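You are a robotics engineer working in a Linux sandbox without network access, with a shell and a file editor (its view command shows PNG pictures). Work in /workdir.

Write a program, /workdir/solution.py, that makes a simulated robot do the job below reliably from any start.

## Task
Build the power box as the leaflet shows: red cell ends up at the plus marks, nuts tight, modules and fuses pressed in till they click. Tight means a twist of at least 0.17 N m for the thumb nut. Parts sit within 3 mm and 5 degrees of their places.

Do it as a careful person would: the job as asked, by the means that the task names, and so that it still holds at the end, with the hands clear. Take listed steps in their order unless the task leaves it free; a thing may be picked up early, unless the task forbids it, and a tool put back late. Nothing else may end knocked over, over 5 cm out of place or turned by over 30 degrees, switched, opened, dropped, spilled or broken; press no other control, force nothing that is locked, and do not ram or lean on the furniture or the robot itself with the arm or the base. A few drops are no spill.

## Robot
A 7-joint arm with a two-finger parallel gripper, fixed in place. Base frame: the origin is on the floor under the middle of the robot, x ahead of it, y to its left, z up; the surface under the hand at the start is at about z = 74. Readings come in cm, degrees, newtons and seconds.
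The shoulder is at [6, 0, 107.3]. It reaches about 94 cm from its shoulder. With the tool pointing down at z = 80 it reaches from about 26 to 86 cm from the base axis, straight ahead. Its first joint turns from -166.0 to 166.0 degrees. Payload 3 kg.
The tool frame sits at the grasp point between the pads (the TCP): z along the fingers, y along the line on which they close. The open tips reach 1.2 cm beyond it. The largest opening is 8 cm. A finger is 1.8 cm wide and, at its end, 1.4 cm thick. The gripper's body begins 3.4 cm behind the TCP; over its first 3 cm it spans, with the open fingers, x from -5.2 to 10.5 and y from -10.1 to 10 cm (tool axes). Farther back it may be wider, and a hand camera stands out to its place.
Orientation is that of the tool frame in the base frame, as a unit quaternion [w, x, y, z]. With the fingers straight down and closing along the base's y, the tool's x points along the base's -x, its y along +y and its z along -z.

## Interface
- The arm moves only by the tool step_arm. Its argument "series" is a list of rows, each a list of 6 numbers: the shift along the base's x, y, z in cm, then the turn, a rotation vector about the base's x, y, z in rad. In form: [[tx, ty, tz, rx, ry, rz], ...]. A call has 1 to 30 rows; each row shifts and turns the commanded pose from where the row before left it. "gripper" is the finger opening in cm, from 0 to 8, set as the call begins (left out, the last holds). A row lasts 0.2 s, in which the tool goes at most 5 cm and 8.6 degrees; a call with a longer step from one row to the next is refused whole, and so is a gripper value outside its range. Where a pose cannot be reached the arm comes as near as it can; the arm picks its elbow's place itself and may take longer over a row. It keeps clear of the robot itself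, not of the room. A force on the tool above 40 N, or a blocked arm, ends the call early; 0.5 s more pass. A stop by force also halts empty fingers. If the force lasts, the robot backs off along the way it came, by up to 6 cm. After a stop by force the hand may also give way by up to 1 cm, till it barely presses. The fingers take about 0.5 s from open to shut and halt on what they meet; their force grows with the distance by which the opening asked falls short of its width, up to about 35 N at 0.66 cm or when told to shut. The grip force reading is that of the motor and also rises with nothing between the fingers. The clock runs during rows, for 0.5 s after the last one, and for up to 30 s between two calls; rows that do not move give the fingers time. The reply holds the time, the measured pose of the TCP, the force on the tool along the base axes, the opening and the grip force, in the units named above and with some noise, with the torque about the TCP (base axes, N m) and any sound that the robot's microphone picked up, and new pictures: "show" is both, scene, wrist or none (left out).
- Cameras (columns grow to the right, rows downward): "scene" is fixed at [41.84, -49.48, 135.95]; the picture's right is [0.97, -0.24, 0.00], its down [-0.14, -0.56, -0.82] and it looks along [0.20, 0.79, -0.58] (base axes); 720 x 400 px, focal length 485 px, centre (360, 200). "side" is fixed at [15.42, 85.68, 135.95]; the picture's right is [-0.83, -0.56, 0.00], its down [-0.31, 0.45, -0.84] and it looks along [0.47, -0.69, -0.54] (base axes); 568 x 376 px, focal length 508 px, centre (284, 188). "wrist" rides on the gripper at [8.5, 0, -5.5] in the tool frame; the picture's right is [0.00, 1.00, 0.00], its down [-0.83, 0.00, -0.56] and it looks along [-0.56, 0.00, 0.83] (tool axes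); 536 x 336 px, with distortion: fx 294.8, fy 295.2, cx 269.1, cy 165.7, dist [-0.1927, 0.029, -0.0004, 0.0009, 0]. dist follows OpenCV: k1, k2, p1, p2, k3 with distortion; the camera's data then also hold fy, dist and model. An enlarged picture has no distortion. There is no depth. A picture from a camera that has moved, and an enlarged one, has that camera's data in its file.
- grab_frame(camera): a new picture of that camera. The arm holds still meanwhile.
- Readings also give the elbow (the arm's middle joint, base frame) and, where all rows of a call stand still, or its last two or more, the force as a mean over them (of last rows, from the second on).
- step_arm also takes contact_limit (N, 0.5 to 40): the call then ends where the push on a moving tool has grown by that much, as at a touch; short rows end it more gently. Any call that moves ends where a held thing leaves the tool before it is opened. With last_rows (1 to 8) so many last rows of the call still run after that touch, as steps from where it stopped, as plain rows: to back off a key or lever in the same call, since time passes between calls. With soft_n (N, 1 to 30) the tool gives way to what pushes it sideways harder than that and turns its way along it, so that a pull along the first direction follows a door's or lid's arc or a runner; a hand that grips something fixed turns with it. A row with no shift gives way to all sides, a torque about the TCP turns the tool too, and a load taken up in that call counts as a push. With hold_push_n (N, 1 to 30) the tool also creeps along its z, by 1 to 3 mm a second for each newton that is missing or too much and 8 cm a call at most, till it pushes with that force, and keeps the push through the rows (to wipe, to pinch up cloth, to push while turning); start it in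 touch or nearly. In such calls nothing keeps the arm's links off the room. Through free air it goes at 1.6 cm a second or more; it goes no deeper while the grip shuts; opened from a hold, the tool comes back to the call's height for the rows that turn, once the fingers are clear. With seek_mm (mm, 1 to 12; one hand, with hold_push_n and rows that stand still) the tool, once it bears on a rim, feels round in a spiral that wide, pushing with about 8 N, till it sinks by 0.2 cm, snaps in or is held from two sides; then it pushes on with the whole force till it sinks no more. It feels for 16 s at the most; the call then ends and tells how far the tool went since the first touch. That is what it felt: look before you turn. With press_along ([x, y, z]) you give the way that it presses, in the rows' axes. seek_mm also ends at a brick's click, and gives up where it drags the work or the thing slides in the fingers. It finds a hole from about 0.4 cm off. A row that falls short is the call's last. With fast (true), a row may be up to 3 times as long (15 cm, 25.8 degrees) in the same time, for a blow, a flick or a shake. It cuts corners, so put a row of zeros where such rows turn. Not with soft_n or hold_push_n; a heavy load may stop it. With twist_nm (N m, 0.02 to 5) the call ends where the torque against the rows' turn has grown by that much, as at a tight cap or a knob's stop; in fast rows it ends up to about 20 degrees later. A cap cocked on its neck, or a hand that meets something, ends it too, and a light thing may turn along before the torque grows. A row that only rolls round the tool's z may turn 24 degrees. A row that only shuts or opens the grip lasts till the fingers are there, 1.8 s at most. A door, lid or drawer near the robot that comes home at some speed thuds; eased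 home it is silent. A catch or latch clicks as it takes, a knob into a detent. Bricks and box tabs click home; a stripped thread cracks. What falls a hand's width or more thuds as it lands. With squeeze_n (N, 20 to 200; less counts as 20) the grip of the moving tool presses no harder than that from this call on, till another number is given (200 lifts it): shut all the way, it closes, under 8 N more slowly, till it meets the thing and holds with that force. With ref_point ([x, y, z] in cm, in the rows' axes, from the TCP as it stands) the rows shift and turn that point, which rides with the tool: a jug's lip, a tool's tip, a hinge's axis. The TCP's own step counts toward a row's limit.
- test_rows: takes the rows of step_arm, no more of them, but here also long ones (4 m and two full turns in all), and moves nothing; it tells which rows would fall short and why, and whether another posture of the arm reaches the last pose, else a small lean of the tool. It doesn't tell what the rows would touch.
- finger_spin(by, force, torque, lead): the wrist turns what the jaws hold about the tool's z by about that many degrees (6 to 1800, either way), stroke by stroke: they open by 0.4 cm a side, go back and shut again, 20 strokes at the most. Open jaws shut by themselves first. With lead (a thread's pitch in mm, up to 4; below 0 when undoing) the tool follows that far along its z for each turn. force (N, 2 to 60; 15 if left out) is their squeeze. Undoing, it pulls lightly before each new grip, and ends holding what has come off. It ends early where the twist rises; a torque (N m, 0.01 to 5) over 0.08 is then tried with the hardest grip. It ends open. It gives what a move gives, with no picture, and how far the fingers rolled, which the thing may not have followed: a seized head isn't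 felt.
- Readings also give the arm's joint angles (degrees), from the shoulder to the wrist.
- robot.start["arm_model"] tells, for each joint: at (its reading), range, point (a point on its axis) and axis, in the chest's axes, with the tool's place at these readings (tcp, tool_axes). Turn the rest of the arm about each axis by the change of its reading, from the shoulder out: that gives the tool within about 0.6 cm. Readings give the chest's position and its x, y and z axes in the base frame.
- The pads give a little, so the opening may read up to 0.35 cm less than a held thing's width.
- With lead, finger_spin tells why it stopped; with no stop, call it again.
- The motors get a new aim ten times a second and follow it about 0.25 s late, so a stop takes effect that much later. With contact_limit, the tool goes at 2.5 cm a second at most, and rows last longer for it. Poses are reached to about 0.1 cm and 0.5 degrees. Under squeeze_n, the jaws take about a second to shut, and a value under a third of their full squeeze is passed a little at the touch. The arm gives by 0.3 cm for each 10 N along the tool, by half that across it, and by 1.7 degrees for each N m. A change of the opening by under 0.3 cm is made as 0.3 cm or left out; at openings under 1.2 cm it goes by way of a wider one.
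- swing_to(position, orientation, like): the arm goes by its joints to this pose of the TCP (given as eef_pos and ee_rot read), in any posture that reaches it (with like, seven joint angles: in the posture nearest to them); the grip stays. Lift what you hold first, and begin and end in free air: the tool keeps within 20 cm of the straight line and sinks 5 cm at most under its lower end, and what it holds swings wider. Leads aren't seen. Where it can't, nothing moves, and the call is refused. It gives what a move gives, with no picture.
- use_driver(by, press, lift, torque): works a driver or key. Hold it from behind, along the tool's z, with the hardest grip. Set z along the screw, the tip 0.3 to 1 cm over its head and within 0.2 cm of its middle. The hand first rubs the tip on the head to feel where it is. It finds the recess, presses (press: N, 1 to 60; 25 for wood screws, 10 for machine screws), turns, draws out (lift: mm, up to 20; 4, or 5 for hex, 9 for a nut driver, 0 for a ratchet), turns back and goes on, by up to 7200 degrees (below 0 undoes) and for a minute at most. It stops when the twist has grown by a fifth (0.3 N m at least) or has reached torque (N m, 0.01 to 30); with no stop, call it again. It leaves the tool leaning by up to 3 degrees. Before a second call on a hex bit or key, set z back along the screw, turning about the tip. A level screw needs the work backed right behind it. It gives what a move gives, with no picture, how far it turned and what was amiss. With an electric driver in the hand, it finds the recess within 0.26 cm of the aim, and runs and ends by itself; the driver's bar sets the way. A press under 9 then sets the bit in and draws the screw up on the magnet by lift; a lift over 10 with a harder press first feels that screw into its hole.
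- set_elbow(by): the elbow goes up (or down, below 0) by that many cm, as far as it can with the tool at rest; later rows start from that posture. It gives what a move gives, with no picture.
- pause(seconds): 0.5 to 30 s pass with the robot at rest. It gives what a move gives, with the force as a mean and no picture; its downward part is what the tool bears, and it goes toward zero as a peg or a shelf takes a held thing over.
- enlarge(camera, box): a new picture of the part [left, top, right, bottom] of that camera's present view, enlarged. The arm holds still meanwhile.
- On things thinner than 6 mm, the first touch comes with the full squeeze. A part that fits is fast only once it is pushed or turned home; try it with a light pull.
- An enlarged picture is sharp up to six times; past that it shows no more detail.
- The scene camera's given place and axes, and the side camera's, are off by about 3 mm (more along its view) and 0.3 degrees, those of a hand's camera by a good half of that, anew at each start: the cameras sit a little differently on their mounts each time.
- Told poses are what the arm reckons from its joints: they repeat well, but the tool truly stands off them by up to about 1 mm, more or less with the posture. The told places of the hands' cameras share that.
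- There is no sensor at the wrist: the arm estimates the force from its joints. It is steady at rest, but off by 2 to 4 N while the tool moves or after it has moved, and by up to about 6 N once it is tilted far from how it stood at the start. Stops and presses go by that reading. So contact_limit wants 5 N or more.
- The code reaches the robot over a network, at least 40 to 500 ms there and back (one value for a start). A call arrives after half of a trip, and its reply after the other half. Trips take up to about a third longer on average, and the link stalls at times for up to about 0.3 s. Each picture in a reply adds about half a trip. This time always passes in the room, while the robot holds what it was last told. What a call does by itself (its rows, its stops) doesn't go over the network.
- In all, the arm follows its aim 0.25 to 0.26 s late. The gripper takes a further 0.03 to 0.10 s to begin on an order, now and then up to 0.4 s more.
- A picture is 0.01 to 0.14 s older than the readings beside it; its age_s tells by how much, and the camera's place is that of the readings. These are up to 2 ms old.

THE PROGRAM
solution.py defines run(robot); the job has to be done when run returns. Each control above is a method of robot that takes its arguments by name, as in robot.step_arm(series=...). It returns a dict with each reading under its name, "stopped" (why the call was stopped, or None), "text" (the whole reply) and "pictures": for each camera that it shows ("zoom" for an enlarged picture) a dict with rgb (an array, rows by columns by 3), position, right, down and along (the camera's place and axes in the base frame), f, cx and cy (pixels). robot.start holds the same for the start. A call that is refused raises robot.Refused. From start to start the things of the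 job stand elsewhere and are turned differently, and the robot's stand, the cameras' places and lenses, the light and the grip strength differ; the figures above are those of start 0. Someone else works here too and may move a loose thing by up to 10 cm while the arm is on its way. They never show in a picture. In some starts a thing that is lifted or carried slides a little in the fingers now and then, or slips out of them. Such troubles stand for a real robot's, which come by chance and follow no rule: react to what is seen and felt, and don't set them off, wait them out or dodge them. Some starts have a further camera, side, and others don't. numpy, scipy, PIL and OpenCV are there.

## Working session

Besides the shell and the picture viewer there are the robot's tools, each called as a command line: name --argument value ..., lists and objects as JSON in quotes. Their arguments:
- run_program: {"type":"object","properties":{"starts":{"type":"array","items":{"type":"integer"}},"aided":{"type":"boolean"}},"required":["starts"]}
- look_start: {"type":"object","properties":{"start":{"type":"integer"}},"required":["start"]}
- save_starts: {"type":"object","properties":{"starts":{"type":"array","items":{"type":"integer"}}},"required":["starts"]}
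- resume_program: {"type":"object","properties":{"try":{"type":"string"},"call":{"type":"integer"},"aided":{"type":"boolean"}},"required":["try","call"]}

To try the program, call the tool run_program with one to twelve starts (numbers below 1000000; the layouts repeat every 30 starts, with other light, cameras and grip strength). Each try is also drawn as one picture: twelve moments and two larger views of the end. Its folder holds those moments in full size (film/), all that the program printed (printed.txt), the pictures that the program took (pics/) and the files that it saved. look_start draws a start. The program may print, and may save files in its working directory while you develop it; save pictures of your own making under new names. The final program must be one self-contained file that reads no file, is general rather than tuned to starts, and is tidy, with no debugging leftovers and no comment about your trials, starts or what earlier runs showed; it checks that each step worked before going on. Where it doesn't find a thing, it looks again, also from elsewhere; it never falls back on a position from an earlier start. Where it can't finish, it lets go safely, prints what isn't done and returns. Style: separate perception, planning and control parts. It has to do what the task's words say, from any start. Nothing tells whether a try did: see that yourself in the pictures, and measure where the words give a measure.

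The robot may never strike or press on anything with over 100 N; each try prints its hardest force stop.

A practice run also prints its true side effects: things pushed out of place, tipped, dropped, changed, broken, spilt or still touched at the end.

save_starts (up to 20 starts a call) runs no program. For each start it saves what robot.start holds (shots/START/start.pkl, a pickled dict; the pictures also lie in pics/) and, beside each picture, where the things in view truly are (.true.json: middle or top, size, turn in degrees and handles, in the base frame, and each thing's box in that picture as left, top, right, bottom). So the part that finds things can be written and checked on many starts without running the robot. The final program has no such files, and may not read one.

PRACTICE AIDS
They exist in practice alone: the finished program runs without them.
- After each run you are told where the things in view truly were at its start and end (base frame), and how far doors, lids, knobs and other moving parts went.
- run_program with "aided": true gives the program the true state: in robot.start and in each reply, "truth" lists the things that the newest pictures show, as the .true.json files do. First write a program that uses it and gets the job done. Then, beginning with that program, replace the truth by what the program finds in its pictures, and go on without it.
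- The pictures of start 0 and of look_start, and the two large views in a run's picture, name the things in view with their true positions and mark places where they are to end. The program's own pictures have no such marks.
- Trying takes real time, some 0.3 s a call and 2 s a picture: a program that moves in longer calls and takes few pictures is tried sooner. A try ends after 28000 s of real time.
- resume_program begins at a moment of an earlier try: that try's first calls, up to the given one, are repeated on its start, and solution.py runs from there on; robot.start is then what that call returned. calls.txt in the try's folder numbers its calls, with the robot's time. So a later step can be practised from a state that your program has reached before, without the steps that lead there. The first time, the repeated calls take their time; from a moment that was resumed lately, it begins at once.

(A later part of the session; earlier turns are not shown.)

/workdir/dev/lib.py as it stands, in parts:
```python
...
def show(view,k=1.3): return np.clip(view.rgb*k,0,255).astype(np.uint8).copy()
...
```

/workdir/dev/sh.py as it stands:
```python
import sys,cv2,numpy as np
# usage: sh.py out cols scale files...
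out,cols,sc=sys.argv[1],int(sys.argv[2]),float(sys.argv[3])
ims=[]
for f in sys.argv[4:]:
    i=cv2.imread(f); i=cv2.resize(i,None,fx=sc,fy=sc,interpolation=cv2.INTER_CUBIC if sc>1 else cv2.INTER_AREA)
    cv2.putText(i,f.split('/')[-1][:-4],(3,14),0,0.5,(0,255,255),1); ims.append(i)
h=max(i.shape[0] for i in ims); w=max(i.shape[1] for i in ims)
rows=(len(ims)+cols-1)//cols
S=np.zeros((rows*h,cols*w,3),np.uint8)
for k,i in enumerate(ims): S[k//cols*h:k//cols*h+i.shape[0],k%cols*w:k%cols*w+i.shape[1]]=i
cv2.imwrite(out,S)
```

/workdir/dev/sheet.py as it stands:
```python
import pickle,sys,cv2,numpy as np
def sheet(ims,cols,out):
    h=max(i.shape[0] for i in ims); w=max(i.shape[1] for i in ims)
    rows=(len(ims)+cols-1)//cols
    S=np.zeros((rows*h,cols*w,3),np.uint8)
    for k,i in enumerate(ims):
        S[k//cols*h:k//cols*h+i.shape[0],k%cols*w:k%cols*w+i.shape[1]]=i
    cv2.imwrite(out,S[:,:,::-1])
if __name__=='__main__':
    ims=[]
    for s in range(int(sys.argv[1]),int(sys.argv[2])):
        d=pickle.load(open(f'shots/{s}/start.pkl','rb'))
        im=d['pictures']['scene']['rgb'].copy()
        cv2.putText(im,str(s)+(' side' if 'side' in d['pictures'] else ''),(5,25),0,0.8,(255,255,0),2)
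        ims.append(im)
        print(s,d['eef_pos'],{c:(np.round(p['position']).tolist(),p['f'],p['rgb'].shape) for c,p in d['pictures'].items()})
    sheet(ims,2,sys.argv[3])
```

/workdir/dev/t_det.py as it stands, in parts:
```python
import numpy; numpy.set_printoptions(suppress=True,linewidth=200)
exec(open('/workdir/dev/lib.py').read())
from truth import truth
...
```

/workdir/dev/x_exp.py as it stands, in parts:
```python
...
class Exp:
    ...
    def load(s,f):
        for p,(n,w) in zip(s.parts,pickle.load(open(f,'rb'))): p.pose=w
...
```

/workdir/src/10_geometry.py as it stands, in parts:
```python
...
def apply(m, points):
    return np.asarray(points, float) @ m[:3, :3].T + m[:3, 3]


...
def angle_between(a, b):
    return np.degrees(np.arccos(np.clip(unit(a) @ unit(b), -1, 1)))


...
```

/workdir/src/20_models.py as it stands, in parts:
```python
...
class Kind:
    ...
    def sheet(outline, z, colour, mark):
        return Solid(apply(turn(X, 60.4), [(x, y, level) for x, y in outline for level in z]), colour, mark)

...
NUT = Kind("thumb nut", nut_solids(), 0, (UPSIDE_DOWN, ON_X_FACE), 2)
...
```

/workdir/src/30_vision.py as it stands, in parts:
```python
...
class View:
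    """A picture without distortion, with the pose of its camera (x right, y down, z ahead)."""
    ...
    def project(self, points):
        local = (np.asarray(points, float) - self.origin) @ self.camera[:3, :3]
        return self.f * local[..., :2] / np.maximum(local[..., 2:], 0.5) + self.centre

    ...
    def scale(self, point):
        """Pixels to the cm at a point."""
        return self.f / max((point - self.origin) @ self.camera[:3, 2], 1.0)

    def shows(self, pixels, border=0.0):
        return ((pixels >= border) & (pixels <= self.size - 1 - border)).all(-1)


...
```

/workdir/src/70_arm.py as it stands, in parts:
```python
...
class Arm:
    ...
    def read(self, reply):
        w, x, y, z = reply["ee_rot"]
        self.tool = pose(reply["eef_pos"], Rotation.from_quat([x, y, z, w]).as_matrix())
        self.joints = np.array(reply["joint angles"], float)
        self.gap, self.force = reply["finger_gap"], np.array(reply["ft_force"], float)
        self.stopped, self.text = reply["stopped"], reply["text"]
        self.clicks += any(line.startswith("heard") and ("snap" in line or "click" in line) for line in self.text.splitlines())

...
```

```bash
cd /workdir; cat > dev/brief.sh <<'EOF'
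#!/bin/bash
# brief.sh run: the unusual lines of a run's log
awk '/setback|stopping|not done|Traceback|Error|END|calibrated|PLAN drag|! stopped|thud|crack|ease_in False|spin True/ || (/scene \+/ && !/\- \[\]/) || /ease_in True calls [3-9]/ {print substr($0,1,190)}' /workdir/runs/$1/printed.txt
EOF
chmod +x dev/brief.sh; dev/brief.sh 028_start6; echo; dev/brief.sh 028_start19
```

```text
[11 17s] calibrated [(-8.6, 2.3), (-3.0, -2.3)] table 74.13 [-0.06, 0.16, 0.08, -0.01, -0.12, 0.01] sup 0.87 true-est [0.05, 0.1, -0.1] tilt 0/0 dyaw 0
[19 33s]  scene + [('yellow fuse', [52.0, -11.0, 75.0]), ('thumb nut', [52.0, 11.0, 75.0]), ('green fuse', [58.0, -20.0, 75.0]), ('copper link', [57.0, 0.0, 75.0])] - [('orange fuse', [59.0,
[130 262s] PLAN drag clamp plate [60.8, 10.9, 74.6] [-6.0, -10.4, 0.0] pitch 0
[168 500s]  spin True ['fingers rolled: 469.0', 'stopped: the twist at the wrist rose to the torque asked for'] [77.57, 17.82, 86.59] [-0.3, 0.5, -0.4]
[186 676s]  spin True ['fingers rolled: 319.0', 'stopped: the twist at the wrist rose to the torque asked for'] [76.89, 12.2, 86.6] [0.9, 0.0, 0.6]
setback: the fingers met something beside the usb module
[201 699s]  scene + [('usb module', [75.0, -16.0, 76.0])] - [('usb module', [75.0, -10.0, 76.0])]
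setback: the usb module is not where it was
[203 703s]  scene + [] - [('green fuse', [58.0, -20.0, 75.0])]
[301 876s]  scene + [('orange fuse', [58.0, -2.0, 76.0])] - [('orange fuse', [58.0, -2.0, 76.0])]
setback: the hand cannot get at the orange fuse
setback: the hand cannot get at the orange fuse
[407 1080s]  scene + [('orange fuse', [58.0, -2.0, 76.0])] - [('orange fuse', [58.0, -2.0, 76.0])]
[430 1123s] END real 1142 cpu 53

[11 17s] calibrated [(-8.6, 2.3), (-3.0, -2.3)] table 74.1 [0.05, -0.09, -0.46, 0.04, 0.08, -0.06] sup 0.9 true-est [-0.08, 0.01, -0.07] tilt 0/0 dyaw -0
[76 154s]  scene + [] - [('clamp plate', [53.0, 22.0, 75.0])]
[169 336s] PLAN drag clamp plate [53.1, 22.1, 74.6] [-5.8, -1.6, 0.0] pitch 0
[207 564s]  spin True ['fingers rolled: 365.0', 'stopped: the twist at the wrist rose to the torque asked for'] [67.0, 34.0, 86.58] [1.5, -2.6, 0.3]
[226 793s]  spin True ['fingers rolled: 501.0', 'stopped: the twist at the wrist rose to the torque asked for'] [67.13, 28.37, 86.78] [1.0, -3.4, 0.7]
setback: the fingers did not close on the usb module as they should
[275 875s]  scene + [('green fuse', [67.0, -4.0, 76.0])] - [('green fuse', [67.0, -3.0, 78.0])]
[327 966s]    ! stopped in row 1: the force on the tool passed its limit at 40 N (the readings are from after the stop); the commanded pose is now the measured one
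[335 973s] PLAN drag orange fuse [66.3, 8.6, 74.5] [12.0, 0.0, 0.0] pitch 0
[345 1002s]  scene + [('orange fuse', [77.0, 9.0, 75.0])] - [('orange fuse', [78.0, 9.0, 75.0])]
[378 1067s]  scene + [('orange fuse', [56.0, 7.0, 75.0])] - [('orange fuse', [54.0, 8.0, 76.0])]
[414 1135s]  scene + [('orange fuse', [54.0, 8.0, 76.0])] - [('orange fuse', [54.0, 8.0, 76.0])]
setback: the hand cannot get at the orange fuse
[416 1145s]  scene + [('orange fuse', [54.0, 8.0, 76.0])] - [('orange fuse', [54.0, 8.0, 76.0])]
[417 1145s] PLAN drag yellow fuse [70.2, 3.4, 74.5] [5.8, 1.6, 0.0] pitch 0
setback: the case is not where it was
[505 1328s]    ! stopped in row 1: the force on the tool passed its limit at 40 N (the readings are from after the stop); the commanded pose is now the measured one
setback: the case is not where it was
setback: the case is not where it was
setback: the case is not where it was
setback: the case is not where it was
setback: the case is not where it was
setback: the case is not where it was
setback: the case is not where it was
[665 1705s]    ! heard: thud
[665 1705s]    ! stopped in row 10: the held thing left the tool; the commanded pose is now the measured one
setback: the orange fuse slipped out of the fingers
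[731 1845s] END real 1796 cpu 76
```

View /workdir/runs/028_start19/film.png

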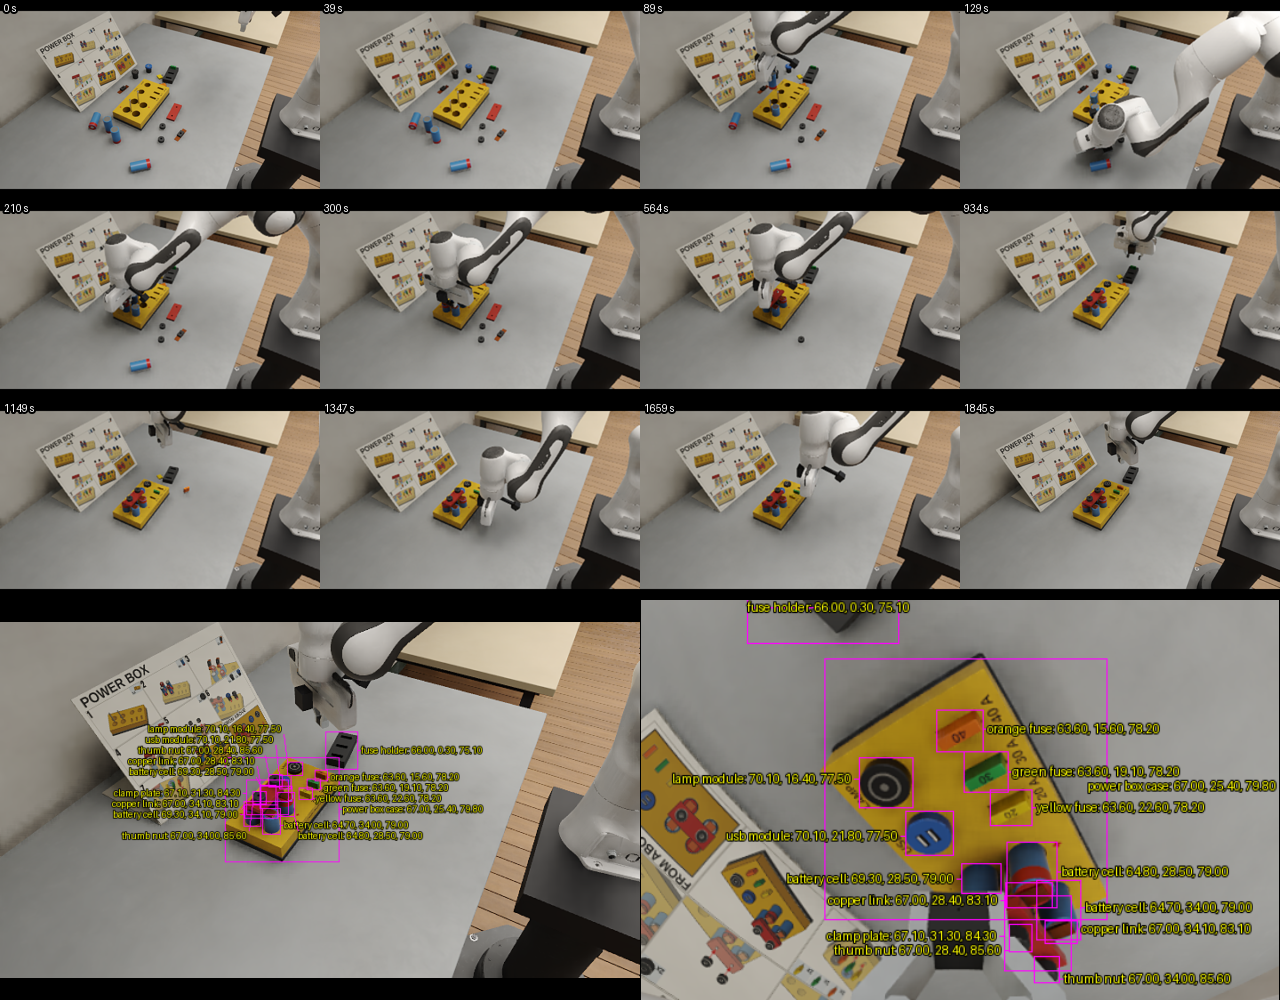

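```bash
cd /workdir; p=runs/028_start6/printed.txt; awk '/^\[19[0-9] /,/^\[215 /' $p | cut -c1-200 | head -24; grep -A9 '^\[301 ' $p | cut -c1-170 | head -12; p=runs/028_start19/printed.txt; echo; grep -B4 -A3 'did not close' $p | cut -c1-200; awk '/^\[36[0-9] /,/^\[417 /' $p | cut -c1-170; grep 'case \[' $p | tail -14 | cut -c1-120
```

```text
[192 682s] PLAN usb module [75.0, -9.9, 76.1] HOME yaw -5>-216 pitch -0>-0 w 3.6 open 5.6 level 9 true-est [0.03, 0.1, -0.13] tilt 0/0 dyaw -0
[195 690s]  hover corr [0.02, 0.02] [[0.64, 1.0, 0.99]] true-est [0.04, 0.08, -0.13] tilt 0/0 dyaw -0
setback: the fingers met something beside the usb module
[201 699s]  scene + [('usb module', [75.0, -16.0, 76.0])] - [('usb module', [75.0, -10.0, 76.0])]
[201 699s]        confirm usb module [75.0, -9.9, 74.1] 1 [0.0, -1.0, 1.0, 0.0, 0.0, 0.0]
[201 699s]        usb module [74.8, -15.7, 74.1] 1 [5.99, 0.44, 1.0, 0.95, 0.0, 0.01]
setback: the usb module is not where it was
[203 703s]  scene + [] - [('green fuse', [58.0, -20.0, 75.0])]
[203 703s]        confirm green fuse [58.0, -18.8, 74.6] 0 [0.0, -0.31, 1.0, 0.53, 0.0, 0.0]
[204 703s] PLAN usb module [74.8, -15.6, 76.1] HOME yaw 12>-202 pitch -0>0 w 3.6 open 5.6 level 9 true-est [0.09, 0.04, -0.13] tilt 0/0 dyaw 0
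[207 712s]  hover corr [0.03, 0.02] [[0.62, 1.0, 0.99]] true-est [0.09, 0.07, -0.13] tilt 0/0 dyaw 0
[210 718s]  gap 3.48 [1.9, -0.6, 1.1]
[212 724s]  hold: nominal true-est [-0.15, -0.04, 0.06] tilt 0/0 dyaw -0
[212 724s]     tight [-0.08, -0.01, 0.02] [-0.1, -0.5, -0.0] sup 0.95 true-est [-0.07, -0.04, 0.04] tilt 0/1 dyaw -0
[212 724s]    case [0.05, 0.07, -0.01] sup 0.74 true-est [-0.05, 0.09, -0.1] tilt 0/0 dyaw 1
[213 727s]  ease_in True calls 1 [0.0, -0.0, 0.06] [-2.3, -1.6, 4.5]
[216 730s]    case [-0.06, -0.02, 0.44] sup 0.66 true-est [0.01, 0.11, -0.1] tilt 0/0 dyaw 0
[216 730s]  inspect [1.18, 0.27] sup 0.99 true-est [-0.08, 0.13, -0.05] tilt 0/0 dyaw 0
[229 753s]    ! heard: snap
[230 754s]  press 0.03 [-0.2, 0.7, 12.4] clicks 1
in place: the usb module
[233 758s]  scene + [('green fuse', [58.0, -21.0, 75.0])] - []
[235 761s] PLAN lamp module [84.0, -9.9, 76.1] HOME yaw -60>-51 pitch -0>0 w 3.6 open 5.6 level 9 true-est [0.12, 0.08, -0.13] tilt 0/0 dyaw 0
[238 769s]  hover corr [0.11, 0.0] [[0.91, 1.0, 1.0]] true-est [0.07, -0.01, -0.13] tilt 0/0 dyaw 0
[301 876s]  scene + [('orange fuse', [58.0, -2.0, 76.0])] - [('orange fuse', [58.0, -2.0, 76.0])]
[301 876s]        orange fuse [58.2, -2.2, 74.1] 1 [3.64, 0.96, 1.0, 0.46, 0.0, -0.0]
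[301 876s]        orange fuse [58.4, -2.3, 77.5] -1 [3.66, 0.96, 1.0, 0.36, 0.4, -0.0]
[301 876s]        orange fuse [58.2, -2.1, 77.5] -1 [3.64, 0.96, 1.0, 0.5, -0.16, -0.0]
[301 876s]        orange fuse [60.2, -0.5, 75.6] 0 [3.3, 0.99, 1.0, 0.39, -0.11, -0.0]
[301 876s]        orange fuse [60.2, -0.5, 75.6] 0 [3.27, 0.98, 1.0, 0.39, -0.11, -0.0]
[301 876s]        orange fuse [59.4, -0.5, 75.6] 0 [3.19, 0.98, 1.0, 0.3, -0.04, -0.0]
[301 876s]        orange fuse [56.6, -3.4, 75.6] 0 [2.94, 0.93, 1.0, 0.57, -0.1, -0.0]
[301 876s]        confirm orange fuse [58.4, -2.3, 77.5] -1 [0.0, 0.81, 1.0, 0.36, 0.0, 0.0]
[301 876s]        orange fuse [58.2, -2.2, 74.1] 1 [3.64, 0.96, 1.0, 0.46, 0.0, -0.0]
[301 876s]        orange fuse [58.4, -2.3, 77.5] -1 [3.66, 0.96, 1.0, 0.36, 0.4, -0.0]
[301 876s]        orange fuse [58.2, -2.1, 77.5] -1 [3.64, 0.96, 1.0, 0.5, -0.16, -0.0]

[259 846s]  press 0.06 [-3.6, -2.0, 16.5] clicks 1
in place: the lamp module
[263 850s] PLAN usb module [77.9, 2.5, 76.1] HOME yaw 76>-30 pitch -0>-0 w 3.6 open 5.6 level 10 true-est [-0.01, 0.03, -0.1] tilt 0/0 dyaw 0
[266 859s]  hover corr [0.06, 0.18] [[0.66, 1.0, 1.0]] true-est [0.01, 0.09, -0.1] tilt 0/0 dyaw 1
setback: the fingers did not close on the usb module as they should
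[273 871s]  scene + [('usb module', [76.0, -2.0, 76.0])] - []
[275 875s]  scene + [('green fuse', [67.0, -4.0, 76.0])] - [('green fuse', [67.0, -3.0, 78.0])]
[275 875s]        confirm green fuse [66.7, -3.5, 79.7] -1 [0.0, 1.0, 0.75, 0.24, 0.0, 0.0]
[363 1032s] PLAN orange fuse [54.0, 8.0, 74.5] stage [54.0, 8.0] yaw 51>-210 pitch 30>-60 w 2.9 open 4.9 level 5 true-est [-0.07, -0.02, -0.15] tilt 90/90 dyaw 0
[366 1043s]  hover corr [0.21, 0.14] [[0.92, 1.0, 1.0]] true-est [0.02, 0.16, -0.15] tilt 90/90 dyaw 0
[369 1048s]  gap 2.81 [-0.7, -3.2, 0.5]
[371 1054s]  hold: nominal true-est [-0.13, -0.06, 0.15] tilt 0/0 dyaw 0
[371 1054s]     tight [0.12, 0.01, 0.03] [0.1, 0.7, 0.0] sup 0.8 true-est [-0.25, -0.07, 0.12] tilt 0/1 dyaw 0
[371 1054s]     slid [-0.13, -0.02, 0.31] [-0.1, 2.6, -0.1] sup 1.0 true-est [-0.01, -0.04, -0.16] tilt 0/3 dyaw 0
[378 1067s]  scene + [('orange fuse', [56.0, 7.0, 75.0])] - [('orange fuse', [54.0, 8.0, 76.0])]
[378 1067s]        confirm orange fuse [54.0, 8.0, 74.1] 1 [0.0, -1.0, 1.0, 0.0, 0.0, 0.0]
[378 1067s]        orange fuse [55.0, 7.4, 74.5] 0 [6.92, 0.96, 1.0, 0.8, 0.38, -0.0]
[378 1067s]        orange fuse [55.0, 7.4, 74.5] 0 [6.91, 0.96, 1.0, 0.88, 0.4, -0.0]
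[379 1067s] PLAN orange fuse [56.4, 6.6, 74.5] stage [53.0, 9.0] yaw 59>29 pitch -0>0 w 3.4 open 5.4 level 3 true-est [-0.03, 0.01, -0.15] tilt 90/90 dyaw 0
[382 1076s]  hover corr [0.08, 0.11] [[0.97, 1.0, 1.0]] true-est [-0.01, 0.09, -0.15] tilt 90/90 dyaw 0
[385 1082s]  gap 3.31 [-0.2, -1.7, 2.3]
[388 1085s]  hold: nominal true-est [0.03, 0.04, 0.08] tilt 89/90 dyaw 0
[388 1085s]     tight [-0.02, -0.0, 0.03] [0.1, -0.0, -0.0] sup 0.99 true-est [0.05, 0.04, 0.05] tilt 89/90 dyaw 0
[396 1095s] PLAN orange fuse [54.0, 8.1, 74.5] stage [54.0, 8.0] yaw -240>-210 pitch 30>-60 w 2.9 open 4.9 level 5 true-est [0.02, -0.02, -0.15] tilt 90/90 dyaw 0
[399 1106s]  hover corr [0.15, 0.04] [[0.94, 1.0, 1.0]] true-est [-0.08, 0.09, -0.15] tilt 90/90 dyaw 0
[402 1112s]  gap 2.83 [-1.1, -2.9, 1.5]
[404 1116s]  hold: nominal true-est [-0.12, 0.1, 0.07] tilt 1/0 dyaw 0
[404 1116s]     tight [0.02, 0.0, 0.01] [-0.1, 0.6, 0.1] sup 0.8 true-est [-0.14, 0.1, 0.06] tilt 1/1 dyaw 0
[404 1116s]     slid [-0.13, -0.02, 0.24] [-0.2, 2.9, 0.0] sup 1.0 true-est [0.01, 0.12, -0.16] tilt 1/3 dyaw 0
[414 1135s]  scene + [('orange fuse', [54.0, 8.0, 76.0])] - [('orange fuse', [54.0, 8.0, 76.0])]
[414 1135s]        orange fuse [53.9, 8.1, 74.1] 1 [3.72, 0.95, 1.0, 0.61, 0.0, -0.0]
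[414 1135s]        orange fuse [53.9, 8.1, 74.1] 1 [3.58, 0.92, 1.0, 0.61, 0.0, -0.0]
[414 1135s]        orange fuse [54.4, 8.0, 77.5] -1 [3.79, 0.96, 1.0, 0.35, 0.4, -0.0]
[414 1135s]        orange fuse [54.4, 8.0, 77.5] -1 [3.75, 0.95, 1.0, 0.35, 0.4, -0.0]
[414 1135s]        orange fuse [55.3, 10.4, 75.5] 0 [3.45, 0.99, 1.0, 0.49, -0.08, -0.0]
[414 1135s]        orange fuse [55.0, 9.9, 75.5] 0 [3.36, 0.98, 1.0, 0.43, 0.03, -0.0]
[414 1135s]        orange fuse [53.0, 6.4, 75.5] 0 [3.34, 0.98, 1.0, 0.49, -0.06, -0.0]
[414 1135s]        confirm orange fuse [54.4, 8.0, 77.5] -1 [0.0, 0.38, 1.0, 0.35, 0.0, 0.0]
[414 1135s]        orange fuse [53.9, 8.1, 74.1] 1 [3.72, 0.95, 1.0, 0.61, 0.0, -0.0]
[414 1135s]        orange fuse [53.9, 8.1, 74.1] 1 [3.58, 0.92, 1.0, 0.61, 0.0, -0.0]
[414 1135s]        orange fuse [54.4, 8.0, 77.5] -1 [3.79, 0.96, 1.0, 0.35, 0.4, -0.0]
[414 1135s]        orange fuse [54.4, 8.0, 77.5] -1 [3.75, 0.95, 1.0, 0.35, 0.4, -0.0]
[414 1135s]        orange fuse [55.3, 10.4, 75.5] 0 [3.45, 0.99, 1.0, 0.49, -0.08, -0.0]
[414 1135s]        orange fuse [55.0, 9.9, 75.5] 0 [3.36, 0.98, 1.0, 0.43, 0.03, -0.0]
[414 1135s]        orange fuse [53.0, 6.4, 75.5] 0 [3.34, 0.98, 1.0, 0.49, -0.06, -0.0]
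setback: the hand cannot get at the orange fuse
[416 1145s]  scene + [('orange fuse', [54.0, 8.0, 76.0])] - [('orange fuse', [54.0, 8.0, 76.0])]
[416 1145s]        confirm orange fuse [54.4, 7.9, 77.5] -1 [0.0, -0.25, 1.0, 0.06, 0.0, 0.0]
[416 1145s]        orange fuse [53.9, 8.0, 74.1] 1 [5.57, 0.92, 1.0, 1.0, 0.22, 0.0]
[416 1145s]        orange fuse [53.9, 8.0, 74.1] 1 [5.55, 0.92, 1.0, 1.0, 0.22, 0.0]
[416 1145s]        orange fuse [53.9, 8.0, 74.1] 1 [5.26, 0.89, 1.0, 1.0, 0.22, 0.0]
[416 1145s]        orange fuse [53.5, 8.8, 77.5] -1 [5.93, 0.97, 1.0, 0.66, -0.04, 0.02]
[416 1145s]        orange fuse [53.5, 8.8, 77.5] -1 [5.93, 0.97, 1.0, 0.66, -0.04, 0.02]
[416 1145s]        orange fuse [53.5, 8.8, 77.5] -1 [5.92, 0.96, 1.0, 0.66, -0.04, 0.02]
[416 1145s]        orange fuse [51.5, 10.6, 74.5] 0 [4.8, 0.67, 1.0, 0.33, -0.05, 0.01]
[417 1145s] PLAN drag yellow fuse [70.2, 3.4, 74.5] [5.8, 1.6, 0.0] pitch 0
[244 823s]    case [-0.01, -0.01, -0.08] sup 0.92 true-est [-0.03, -0.01, -0.07] tilt 0/0 dyaw -0
[285 895s]    case [-0.0, 0.02, 0.09] sup 1.0 true-est [-0.03, -0.03, -0.07] tilt 0/0 dyaw -0
[289 901s]    case [-0.01, 0.0, 0.05] sup 0.9 true-est [-0.02, -0.03, -0.07] tilt 0/0 dyaw -0
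[315 943s]    case [0.05, -0.07, 0.03] sup 1.0 true-est [-0.07, 0.04, -0.07] tilt 0/0 dyaw -0
[436 1188s]    case [0.0, 0.03, -0.13] sup 0.4 true-est [-0.06, -0.06, -0.07] tilt 0/0 dyaw -1
[493 1306s]    case [0.02, -0.11, -0.13] sup 0.98 true-est [-0.08, 0.05, -0.07] tilt 0/0 dyaw -0
[521 1354s]    case [0.02, 0.01, -0.01] sup 0.48 true-est [-0.08, 0.05, -0.07] tilt 0/0 dyaw -0
[544 1411s]    case [0.01, -0.02, 0.23] sup 0.48 true-est [-0.1, 0.03, -0.07] tilt 0/0 dyaw -0
[567 1466s]    case [-0.0, -0.04, 0.27] sup 0.44 true-est [-0.1, 0.03, -0.07] tilt 0/0 dyaw -0
[590 1525s]    case [0.01, -0.0, 0.28] sup 0.44 true-est [-0.1, 0.03, -0.07] tilt 0/0 dyaw -0
[613 1583s]    case [-0.07, 0.05, -0.05] sup 0.43 true-est [-0.14, -0.05, -0.07] tilt 0/0 dyaw -0
[637 1639s]    case [-0.15, -0.06, 0.04] sup 0.46 true-est [-0.25, -0.01, -0.07] tilt 0/0 dyaw -0
[660 1692s]    case [-0.17, -0.07, 0.06] sup 0.47 true-est [-0.25, -0.01, -0.07] tilt 0/0 dyaw -0
[716 1819s]    case [0.01, -0.04, 0.12] sup 0.59 true-est [-0.12, 0.07, -0.07] tilt 0/0 dyaw -0
```

```bash
cd /workdir; ls runs/028_start19/v0[3-6]*; python3 dev/sh.py view/a.png 3 0.8 runs/028_start6/v0301_scene.jpg runs/028_start19/v0076_scene.jpg runs/028_start19/v0378_scene.jpg runs/028_start19/v0414_scene.jpg runs/028_start19/v0660_hold.jpg runs/028_start19/v0716_hold.jpg
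```

```text
runs/028_start19/v0315_hold.jpg
runs/028_start19/v0345_scene.jpg
runs/028_start19/v0355_hold.jpg
runs/028_start19/v0371_hold.jpg
runs/028_start19/v0378_scene.jpg
runs/028_start19/v0388_hold.jpg
runs/028_start19/v0404_hold.jpg
runs/028_start19/v0414_scene.jpg
runs/028_start19/v0416_scene.jpg
runs/028_start19/v0436_hold.jpg
runs/028_start19/v0443_hold.jpg
runs/028_start19/v0460_hold.jpg
runs/028_start19/v0476_hold.jpg
runs/028_start19/v0493_hold.jpg
runs/028_start19/v0521_hold.jpg
runs/028_start19/v0528_hold.jpg
runs/028_start19/v0544_hold.jpg
runs/028_start19/v0551_hold.jpg
runs/028_start19/v0567_hold.jpg
runs/028_start19/v0574_hold.jpg
runs/028_start19/v0590_hold.jpg
runs/028_start19/v0597_hold.jpg
runs/028_start19/v0613_hold.jpg
runs/028_start19/v0620_hold.jpg
runs/028_start19/v0637_hold.jpg
runs/028_start19/v0644_hold.jpg
runs/028_start19/v0660_hold.jpg
runs/028_start19/v0670_scene.jpg
runs/028_start19/v0683_hold.jpg
runs/028_start19/v0699_hold.jpg
```

View /workdir/view/a.png

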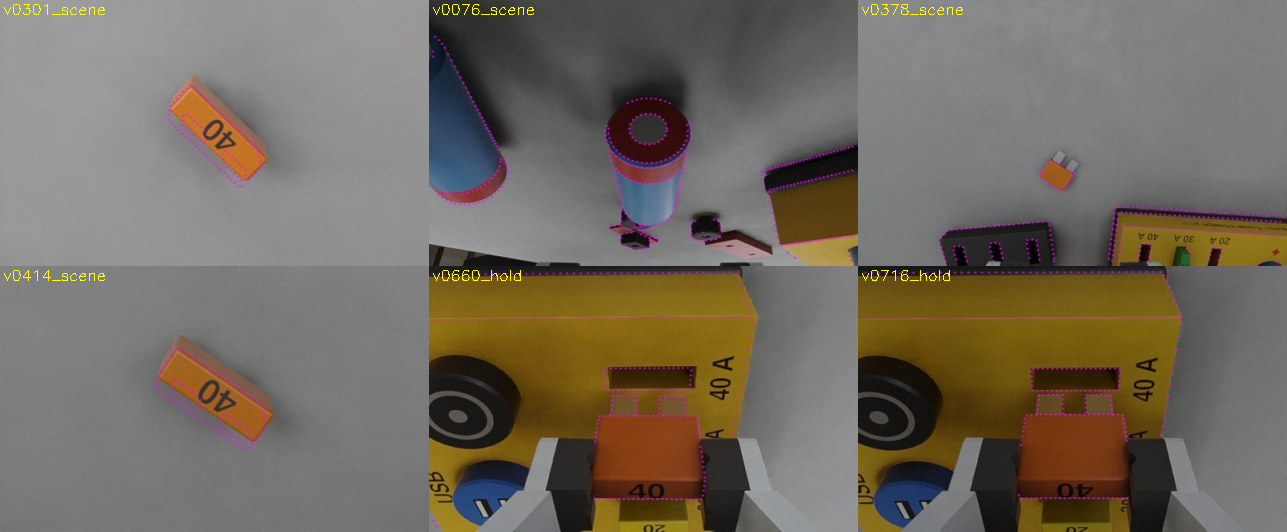

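```bash
cd /workdir; p=runs/028_start19/printed.txt; awk '/^\[27[6-9] /,/^\[30[0-9] .*press/' $p | cut -c1-170 | grep -v '       '; grep -h 'inspect\|press\|ease_in' runs/028_start*/printed.txt | cut -c1-120; python3 dev/sh.py view/a.png 2 1.0 runs/028_start19/v0289_seated.jpg runs/028_start19/v0285_hold.jpg runs/028_start6/v0216_seated.jpg runs/028_start19/v0371_hold.jpg
```

```text
[276 875s] PLAN usb module [76.2, -2.5, 76.1] HOME yaw 75>-30 pitch -0>-0 w 3.6 open 5.6 level 10 true-est [-0.01, 0.07, -0.1] tilt 0/0 dyaw -0
[279 883s]  hover corr [0.01, 0.14] [[0.64, 1.0, 1.0]] true-est [0.0, 0.08, -0.1] tilt 0/0 dyaw -0
[282 889s]  gap 3.48 [0.4, -2.9, 0.3]
[285 895s]  hold: nominal true-est [0.06, -0.03, 0.45] tilt 1/0 dyaw 3
[285 895s]     tight [0.23, -0.01, 0.08] [-0.1, -2.0, -0.0] sup 0.42 true-est [-0.17, -0.02, 0.36] tilt 1/2 dyaw 3
[285 895s]     slid [0.06, 0.01, 0.32] [0.0, -0.2, -0.1] sup 0.81 true-est [0.0, -0.04, 0.12] tilt 1/1 dyaw 3
[285 895s]    case [-0.0, 0.02, 0.09] sup 1.0 true-est [-0.03, -0.03, -0.07] tilt 0/0 dyaw -0
[286 898s]  ease_in True calls 1 [0.01, -0.0, 0.07] [-2.4, -2.7, 4.8]
[289 901s]    case [-0.01, 0.0, 0.05] sup 0.9 true-est [-0.02, -0.03, -0.07] tilt 0/0 dyaw -0
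[289 901s]  inspect [1.25, 2.63] sup 0.95 true-est [0.05, -0.05, -0.1] tilt 0/0 dyaw -0
[302 920s]    ! heard: snap
[303 921s]  press 0.05 [-0.7, 0.3, 13.0] clicks 1
[35 66s]  ease_in True calls 1 [0.02, 0.0, -0.22] [-0.3, -2.8, 0.3]
[38 68s]  inspect [-0.01, 0.0] sup 1.0 true-est [0.05, 0.05, -0.08] tilt 180/180 dyaw 0
[51 96s]  ease_in True calls 1 [0.04, 0.01, -0.17] [-0.5, -1.7, -1.5]
[54 98s]  inspect [0.0, 0.0] sup 0.97 true-est [-0.04, 0.01, -0.1] tilt 180/180 dyaw 0
[102 210s]  ease_in True calls 1 [0.01, 0.06, -0.14] [-0.5, -1.0, -1.2]
[105 213s]  inspect [0.03, 0.0] sup 0.99 true-est [0.06, 0.07, -0.12] tilt 0/0 dyaw 0
[133 270s]  ease_in True calls 1 [-0.01, 0.03, -0.21] [0.1, -1.5, -1.8]
[136 272s]  inspect [0.05, 0.0] sup 0.96 true-est [0.11, 0.0, -0.15] tilt 0/0 dyaw 0
[148 300s]  ease_in True calls 1 [0.05, 0.05, -0.0] [1.8, -0.5, 5.1]
[151 303s]  inspect [0.04, 0.05] sup 0.79 true-est [-0.1, 0.02, -0.18] tilt 0/0 dyaw -0
[163 330s]  ease_in True calls 1 [0.08, 0.03, -0.01] [-1.8, -3.4, 3.8]
[166 333s]  inspect [0.02, 0.36] sup 0.75 true-est [0.04, -0.0, -0.16] tilt 0/0 dyaw 0
[188 380s]  ease_in True calls 1 [0.04, 0.06, -0.0] [1.0, -2.2, 4.8]
[191 383s]  inspect [-0.03, 0.01] sup 0.99 true-est [-0.0, 0.1, -0.07] tilt 0/0 dyaw -0
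[204 407s]  ease_in True calls 1 [-0.05, -0.01, -0.01] [1.3, -2.6, 0.9]
[209 566s]  inspect [-0.03, 0.0] sup 1.0 true-est [-0.04, 0.04, -0.12] tilt 0/0 dyaw 0
[222 590s]  ease_in True calls 1 [-0.12, -0.01, 0.03] [-1.9, -1.7, -0.9]
[228 794s]  inspect [-0.06, 0.0] sup 1.0 true-est [0.01, 0.02, -0.08] tilt 0/0 dyaw 0
[241 821s]  ease_in True calls 2 [0.03, -0.05, 0.15] [-3.0, -1.7, 5.1]
[244 823s]  inspect [1.29, 0.0] sup 0.89 true-est [0.0, -0.03, -0.04] tilt 0/0 dyaw 0
[259 846s]  press 0.06 [-3.6, -2.0, 16.5] clicks 1
[286 898s]  ease_in True calls 1 [0.01, -0.0, 0.07] [-2.4, -2.7, 4.8]
[289 901s]  inspect [1.25, 2.63] sup 0.95 true-est [0.05, -0.05, -0.1] tilt 0/0 dyaw -0
[303 921s]  press 0.05 [-0.7, 0.3, 13.0] clicks 1
[316 946s]  ease_in True calls 1 [0.04, -0.0, 0.01] [-1.6, -4.0, 5.9]
[331 970s]  press -0.02 [-5.2, -1.4, 14.1] clicks 1
[494 1309s]  ease_in True calls 1 [-0.02, -0.06, 0.01] [-2.2, -3.2, 5.5]
[509 1332s]  press -0.02 [-4.8, -1.3, 13.6] clicks 1
[718 1823s]  ease_in True calls 2 [-0.0, 0.04, 0.0] [-0.2, -1.8, 5.2]
[730 1843s]  press 0.0 [-3.3, -0.4, 13.4] clicks 1
[31 62s]  ease_in True calls 1 [0.05, -0.02, -0.11] [1.0, -1.4, -1.0]
[34 64s]  inspect [-0.0, 0.0] sup 1.0 
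[47 94s]  ease_in True calls 1 [-0.02, -0.02, -0.07] [-0.6, -0.4, -1.1]
[50 96s]  inspect [0.03, 0.0] sup 0.99 true-est [-0.07, 0.11, -0.16] tilt 0/0 dyaw 0
[63 129s]  ease_in True calls 1 [0.08, 0.05, -0.16] [1.6, -0.7, -0.5]
[66 131s]  inspect [-0.02, 0.0] sup 1.0 true-est [-0.04, 0.16, -0.11] tilt 180/180 dyaw 0
[94 195s]  ease_in True calls 1 [0.03, -0.01, -0.18] [0.7, -0.3, -0.7]
[97 198s]  inspect [0.04, 0.0] sup 1.0 true-est [-0.08, 0.16, -0.17] tilt 0/0 dyaw 0
[109 227s]  ease_in True calls 1 [0.11, -0.02, -0.09] [-1.1, -0.5, 1.7]
[112 229s]  inspect [-0.04, 0.01] sup 0.75 true-est [0.04, 0.07, -0.14] tilt 0/0 dyaw 0
[124 256s]  ease_in True calls 1 [0.06, -0.0, -0.01] [0.5, -0.6, 0.2]
[127 258s]  inspect [0.0, 0.77] sup 0.65 true-est [0.02, 0.11, -0.18] tilt 0/0 dyaw 0
[149 310s]  ease_in True calls 1 [0.01, -0.03, -0.07] [1.0, 0.0, 1.4]
[152 312s]  inspect [-0.07, 0.14] sup 0.98 true-est [-0.03, 0.07, -0.06] tilt 0/0 dyaw 0
[165 340s]  ease_in True calls 1 [-0.01, 0.06, 0.02] [0.1, 0.1, 0.4]
[170 502s]  inspect [-0.08, 0.0] sup 0.94 true-est [-0.02, 0.19, -0.1] tilt 0/0 dyaw 0
[183 526s]  ease_in True calls 1 [0.07, 0.01, -0.01] [2.0, 0.0, 0.4]
[188 678s]  inspect [-0.05, 0.0] sup 0.99 true-est [0.06, 0.13, -0.13] tilt 0/0 dyaw 0
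[213 727s]  ease_in True calls 1 [0.0, -0.0, 0.06] [-2.3, -1.6, 4.5]
[216 730s]  inspect [1.18, 0.27] sup 0.99 true-est [-0.08, 0.13, -0.05] tilt 0/0 dyaw 0
[230 754s]  press 0.03 [-0.2, 0.7, 12.4] clicks 1
[244 781s]  ease_in True calls 1 [0.04, 0.05, 0.04] [-1.2, -1.4, 3.8]
[247 784s]  inspect [1.19, 0.0] sup 0.89 true-est [0.08, 0.05, -0.07] tilt 0/0 dyaw 0
[262 807s]  press 0.04 [-0.7, 0.6, 14.8] clicks 1
[346 969s]  ease_in True calls 1 [-0.02, 0.02, 0.12] [-3.9, -0.6, 5.5]
[358 991s]  press -0.02 [-3.1, 0.8, 13.4] clicks 1
[387 1048s]  ease_in True calls 1 [0.01, 0.01, -0.03] [0.0, 0.0, 3.9]
[400 1069s]  press -0.04 [-4.5, 0.1, 14.4] clicks 1
[416 1100s]  ease_in True calls 1 [0.03, -0.01, 0.12] [-1.4, 0.0, 3.7]
[429 1122s]  press -0.04 [-2.6, 1.4, 14.7] clicks 1
```

View /workdir/view/a.png

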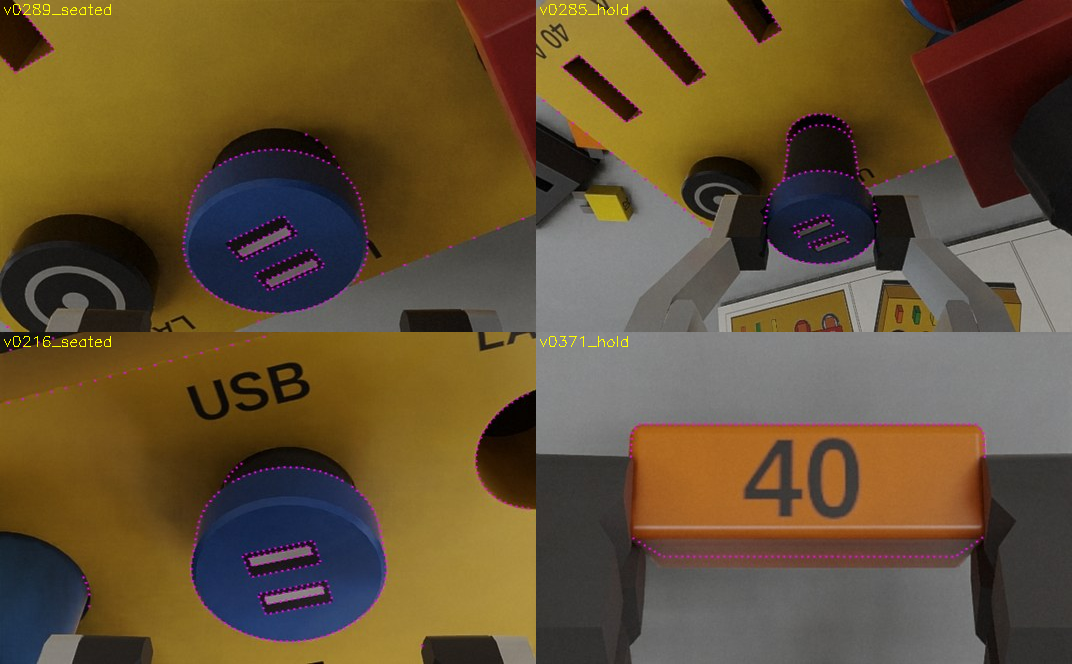

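```bash
cd /workdir; cat > /tmp/a.py <<'EOF'
exec(open('/workdir/dev/lib.py').read())
ims=[]
for f in sorted(glob.glob('runs/028_start*/upd*.pkl')):
    d=pickle.load(open(f,'rb')); pic,gap,T=d['pic']; st=d['before']
    v=View(pic,gap,st['gain'],st['mount']); 
    for n,w,seat,_ in st['parts']:
        if n=='thumb nut' and seat is None:
            px=v.project(apply(w,NUT.middle)); s=v.scale(w[:3,3]); ang=angle_between(v.origin-w[:3,3],Z)
            if v.shows(px,40) and s>14 and ang>25:
                M=np.float32([[60/s,0,150-px[0]*60/s],[0,60/s,130-px[1]*60/s]]); im=cv2.warpAffine(show(v,2.2),M,(300,260),flags=cv2.INTER_CUBIC)
                cv2.putText(im,f'{ang:.0f} {s:.0f}',(5,20),0,.6,(255,0,0)); ims.append((ang*min(s,30),im))
ims=[i for _,i in sorted(ims,key=lambda e:-e[0])][:8]
for f in ('runs/028_start19/v0209_seated.jpg','runs/028_start19/v0228_seated.jpg'): pass
sheet(ims,4,'view/a.png')
EOF
python3 /tmp/a.py
```

```text
(no output)
```

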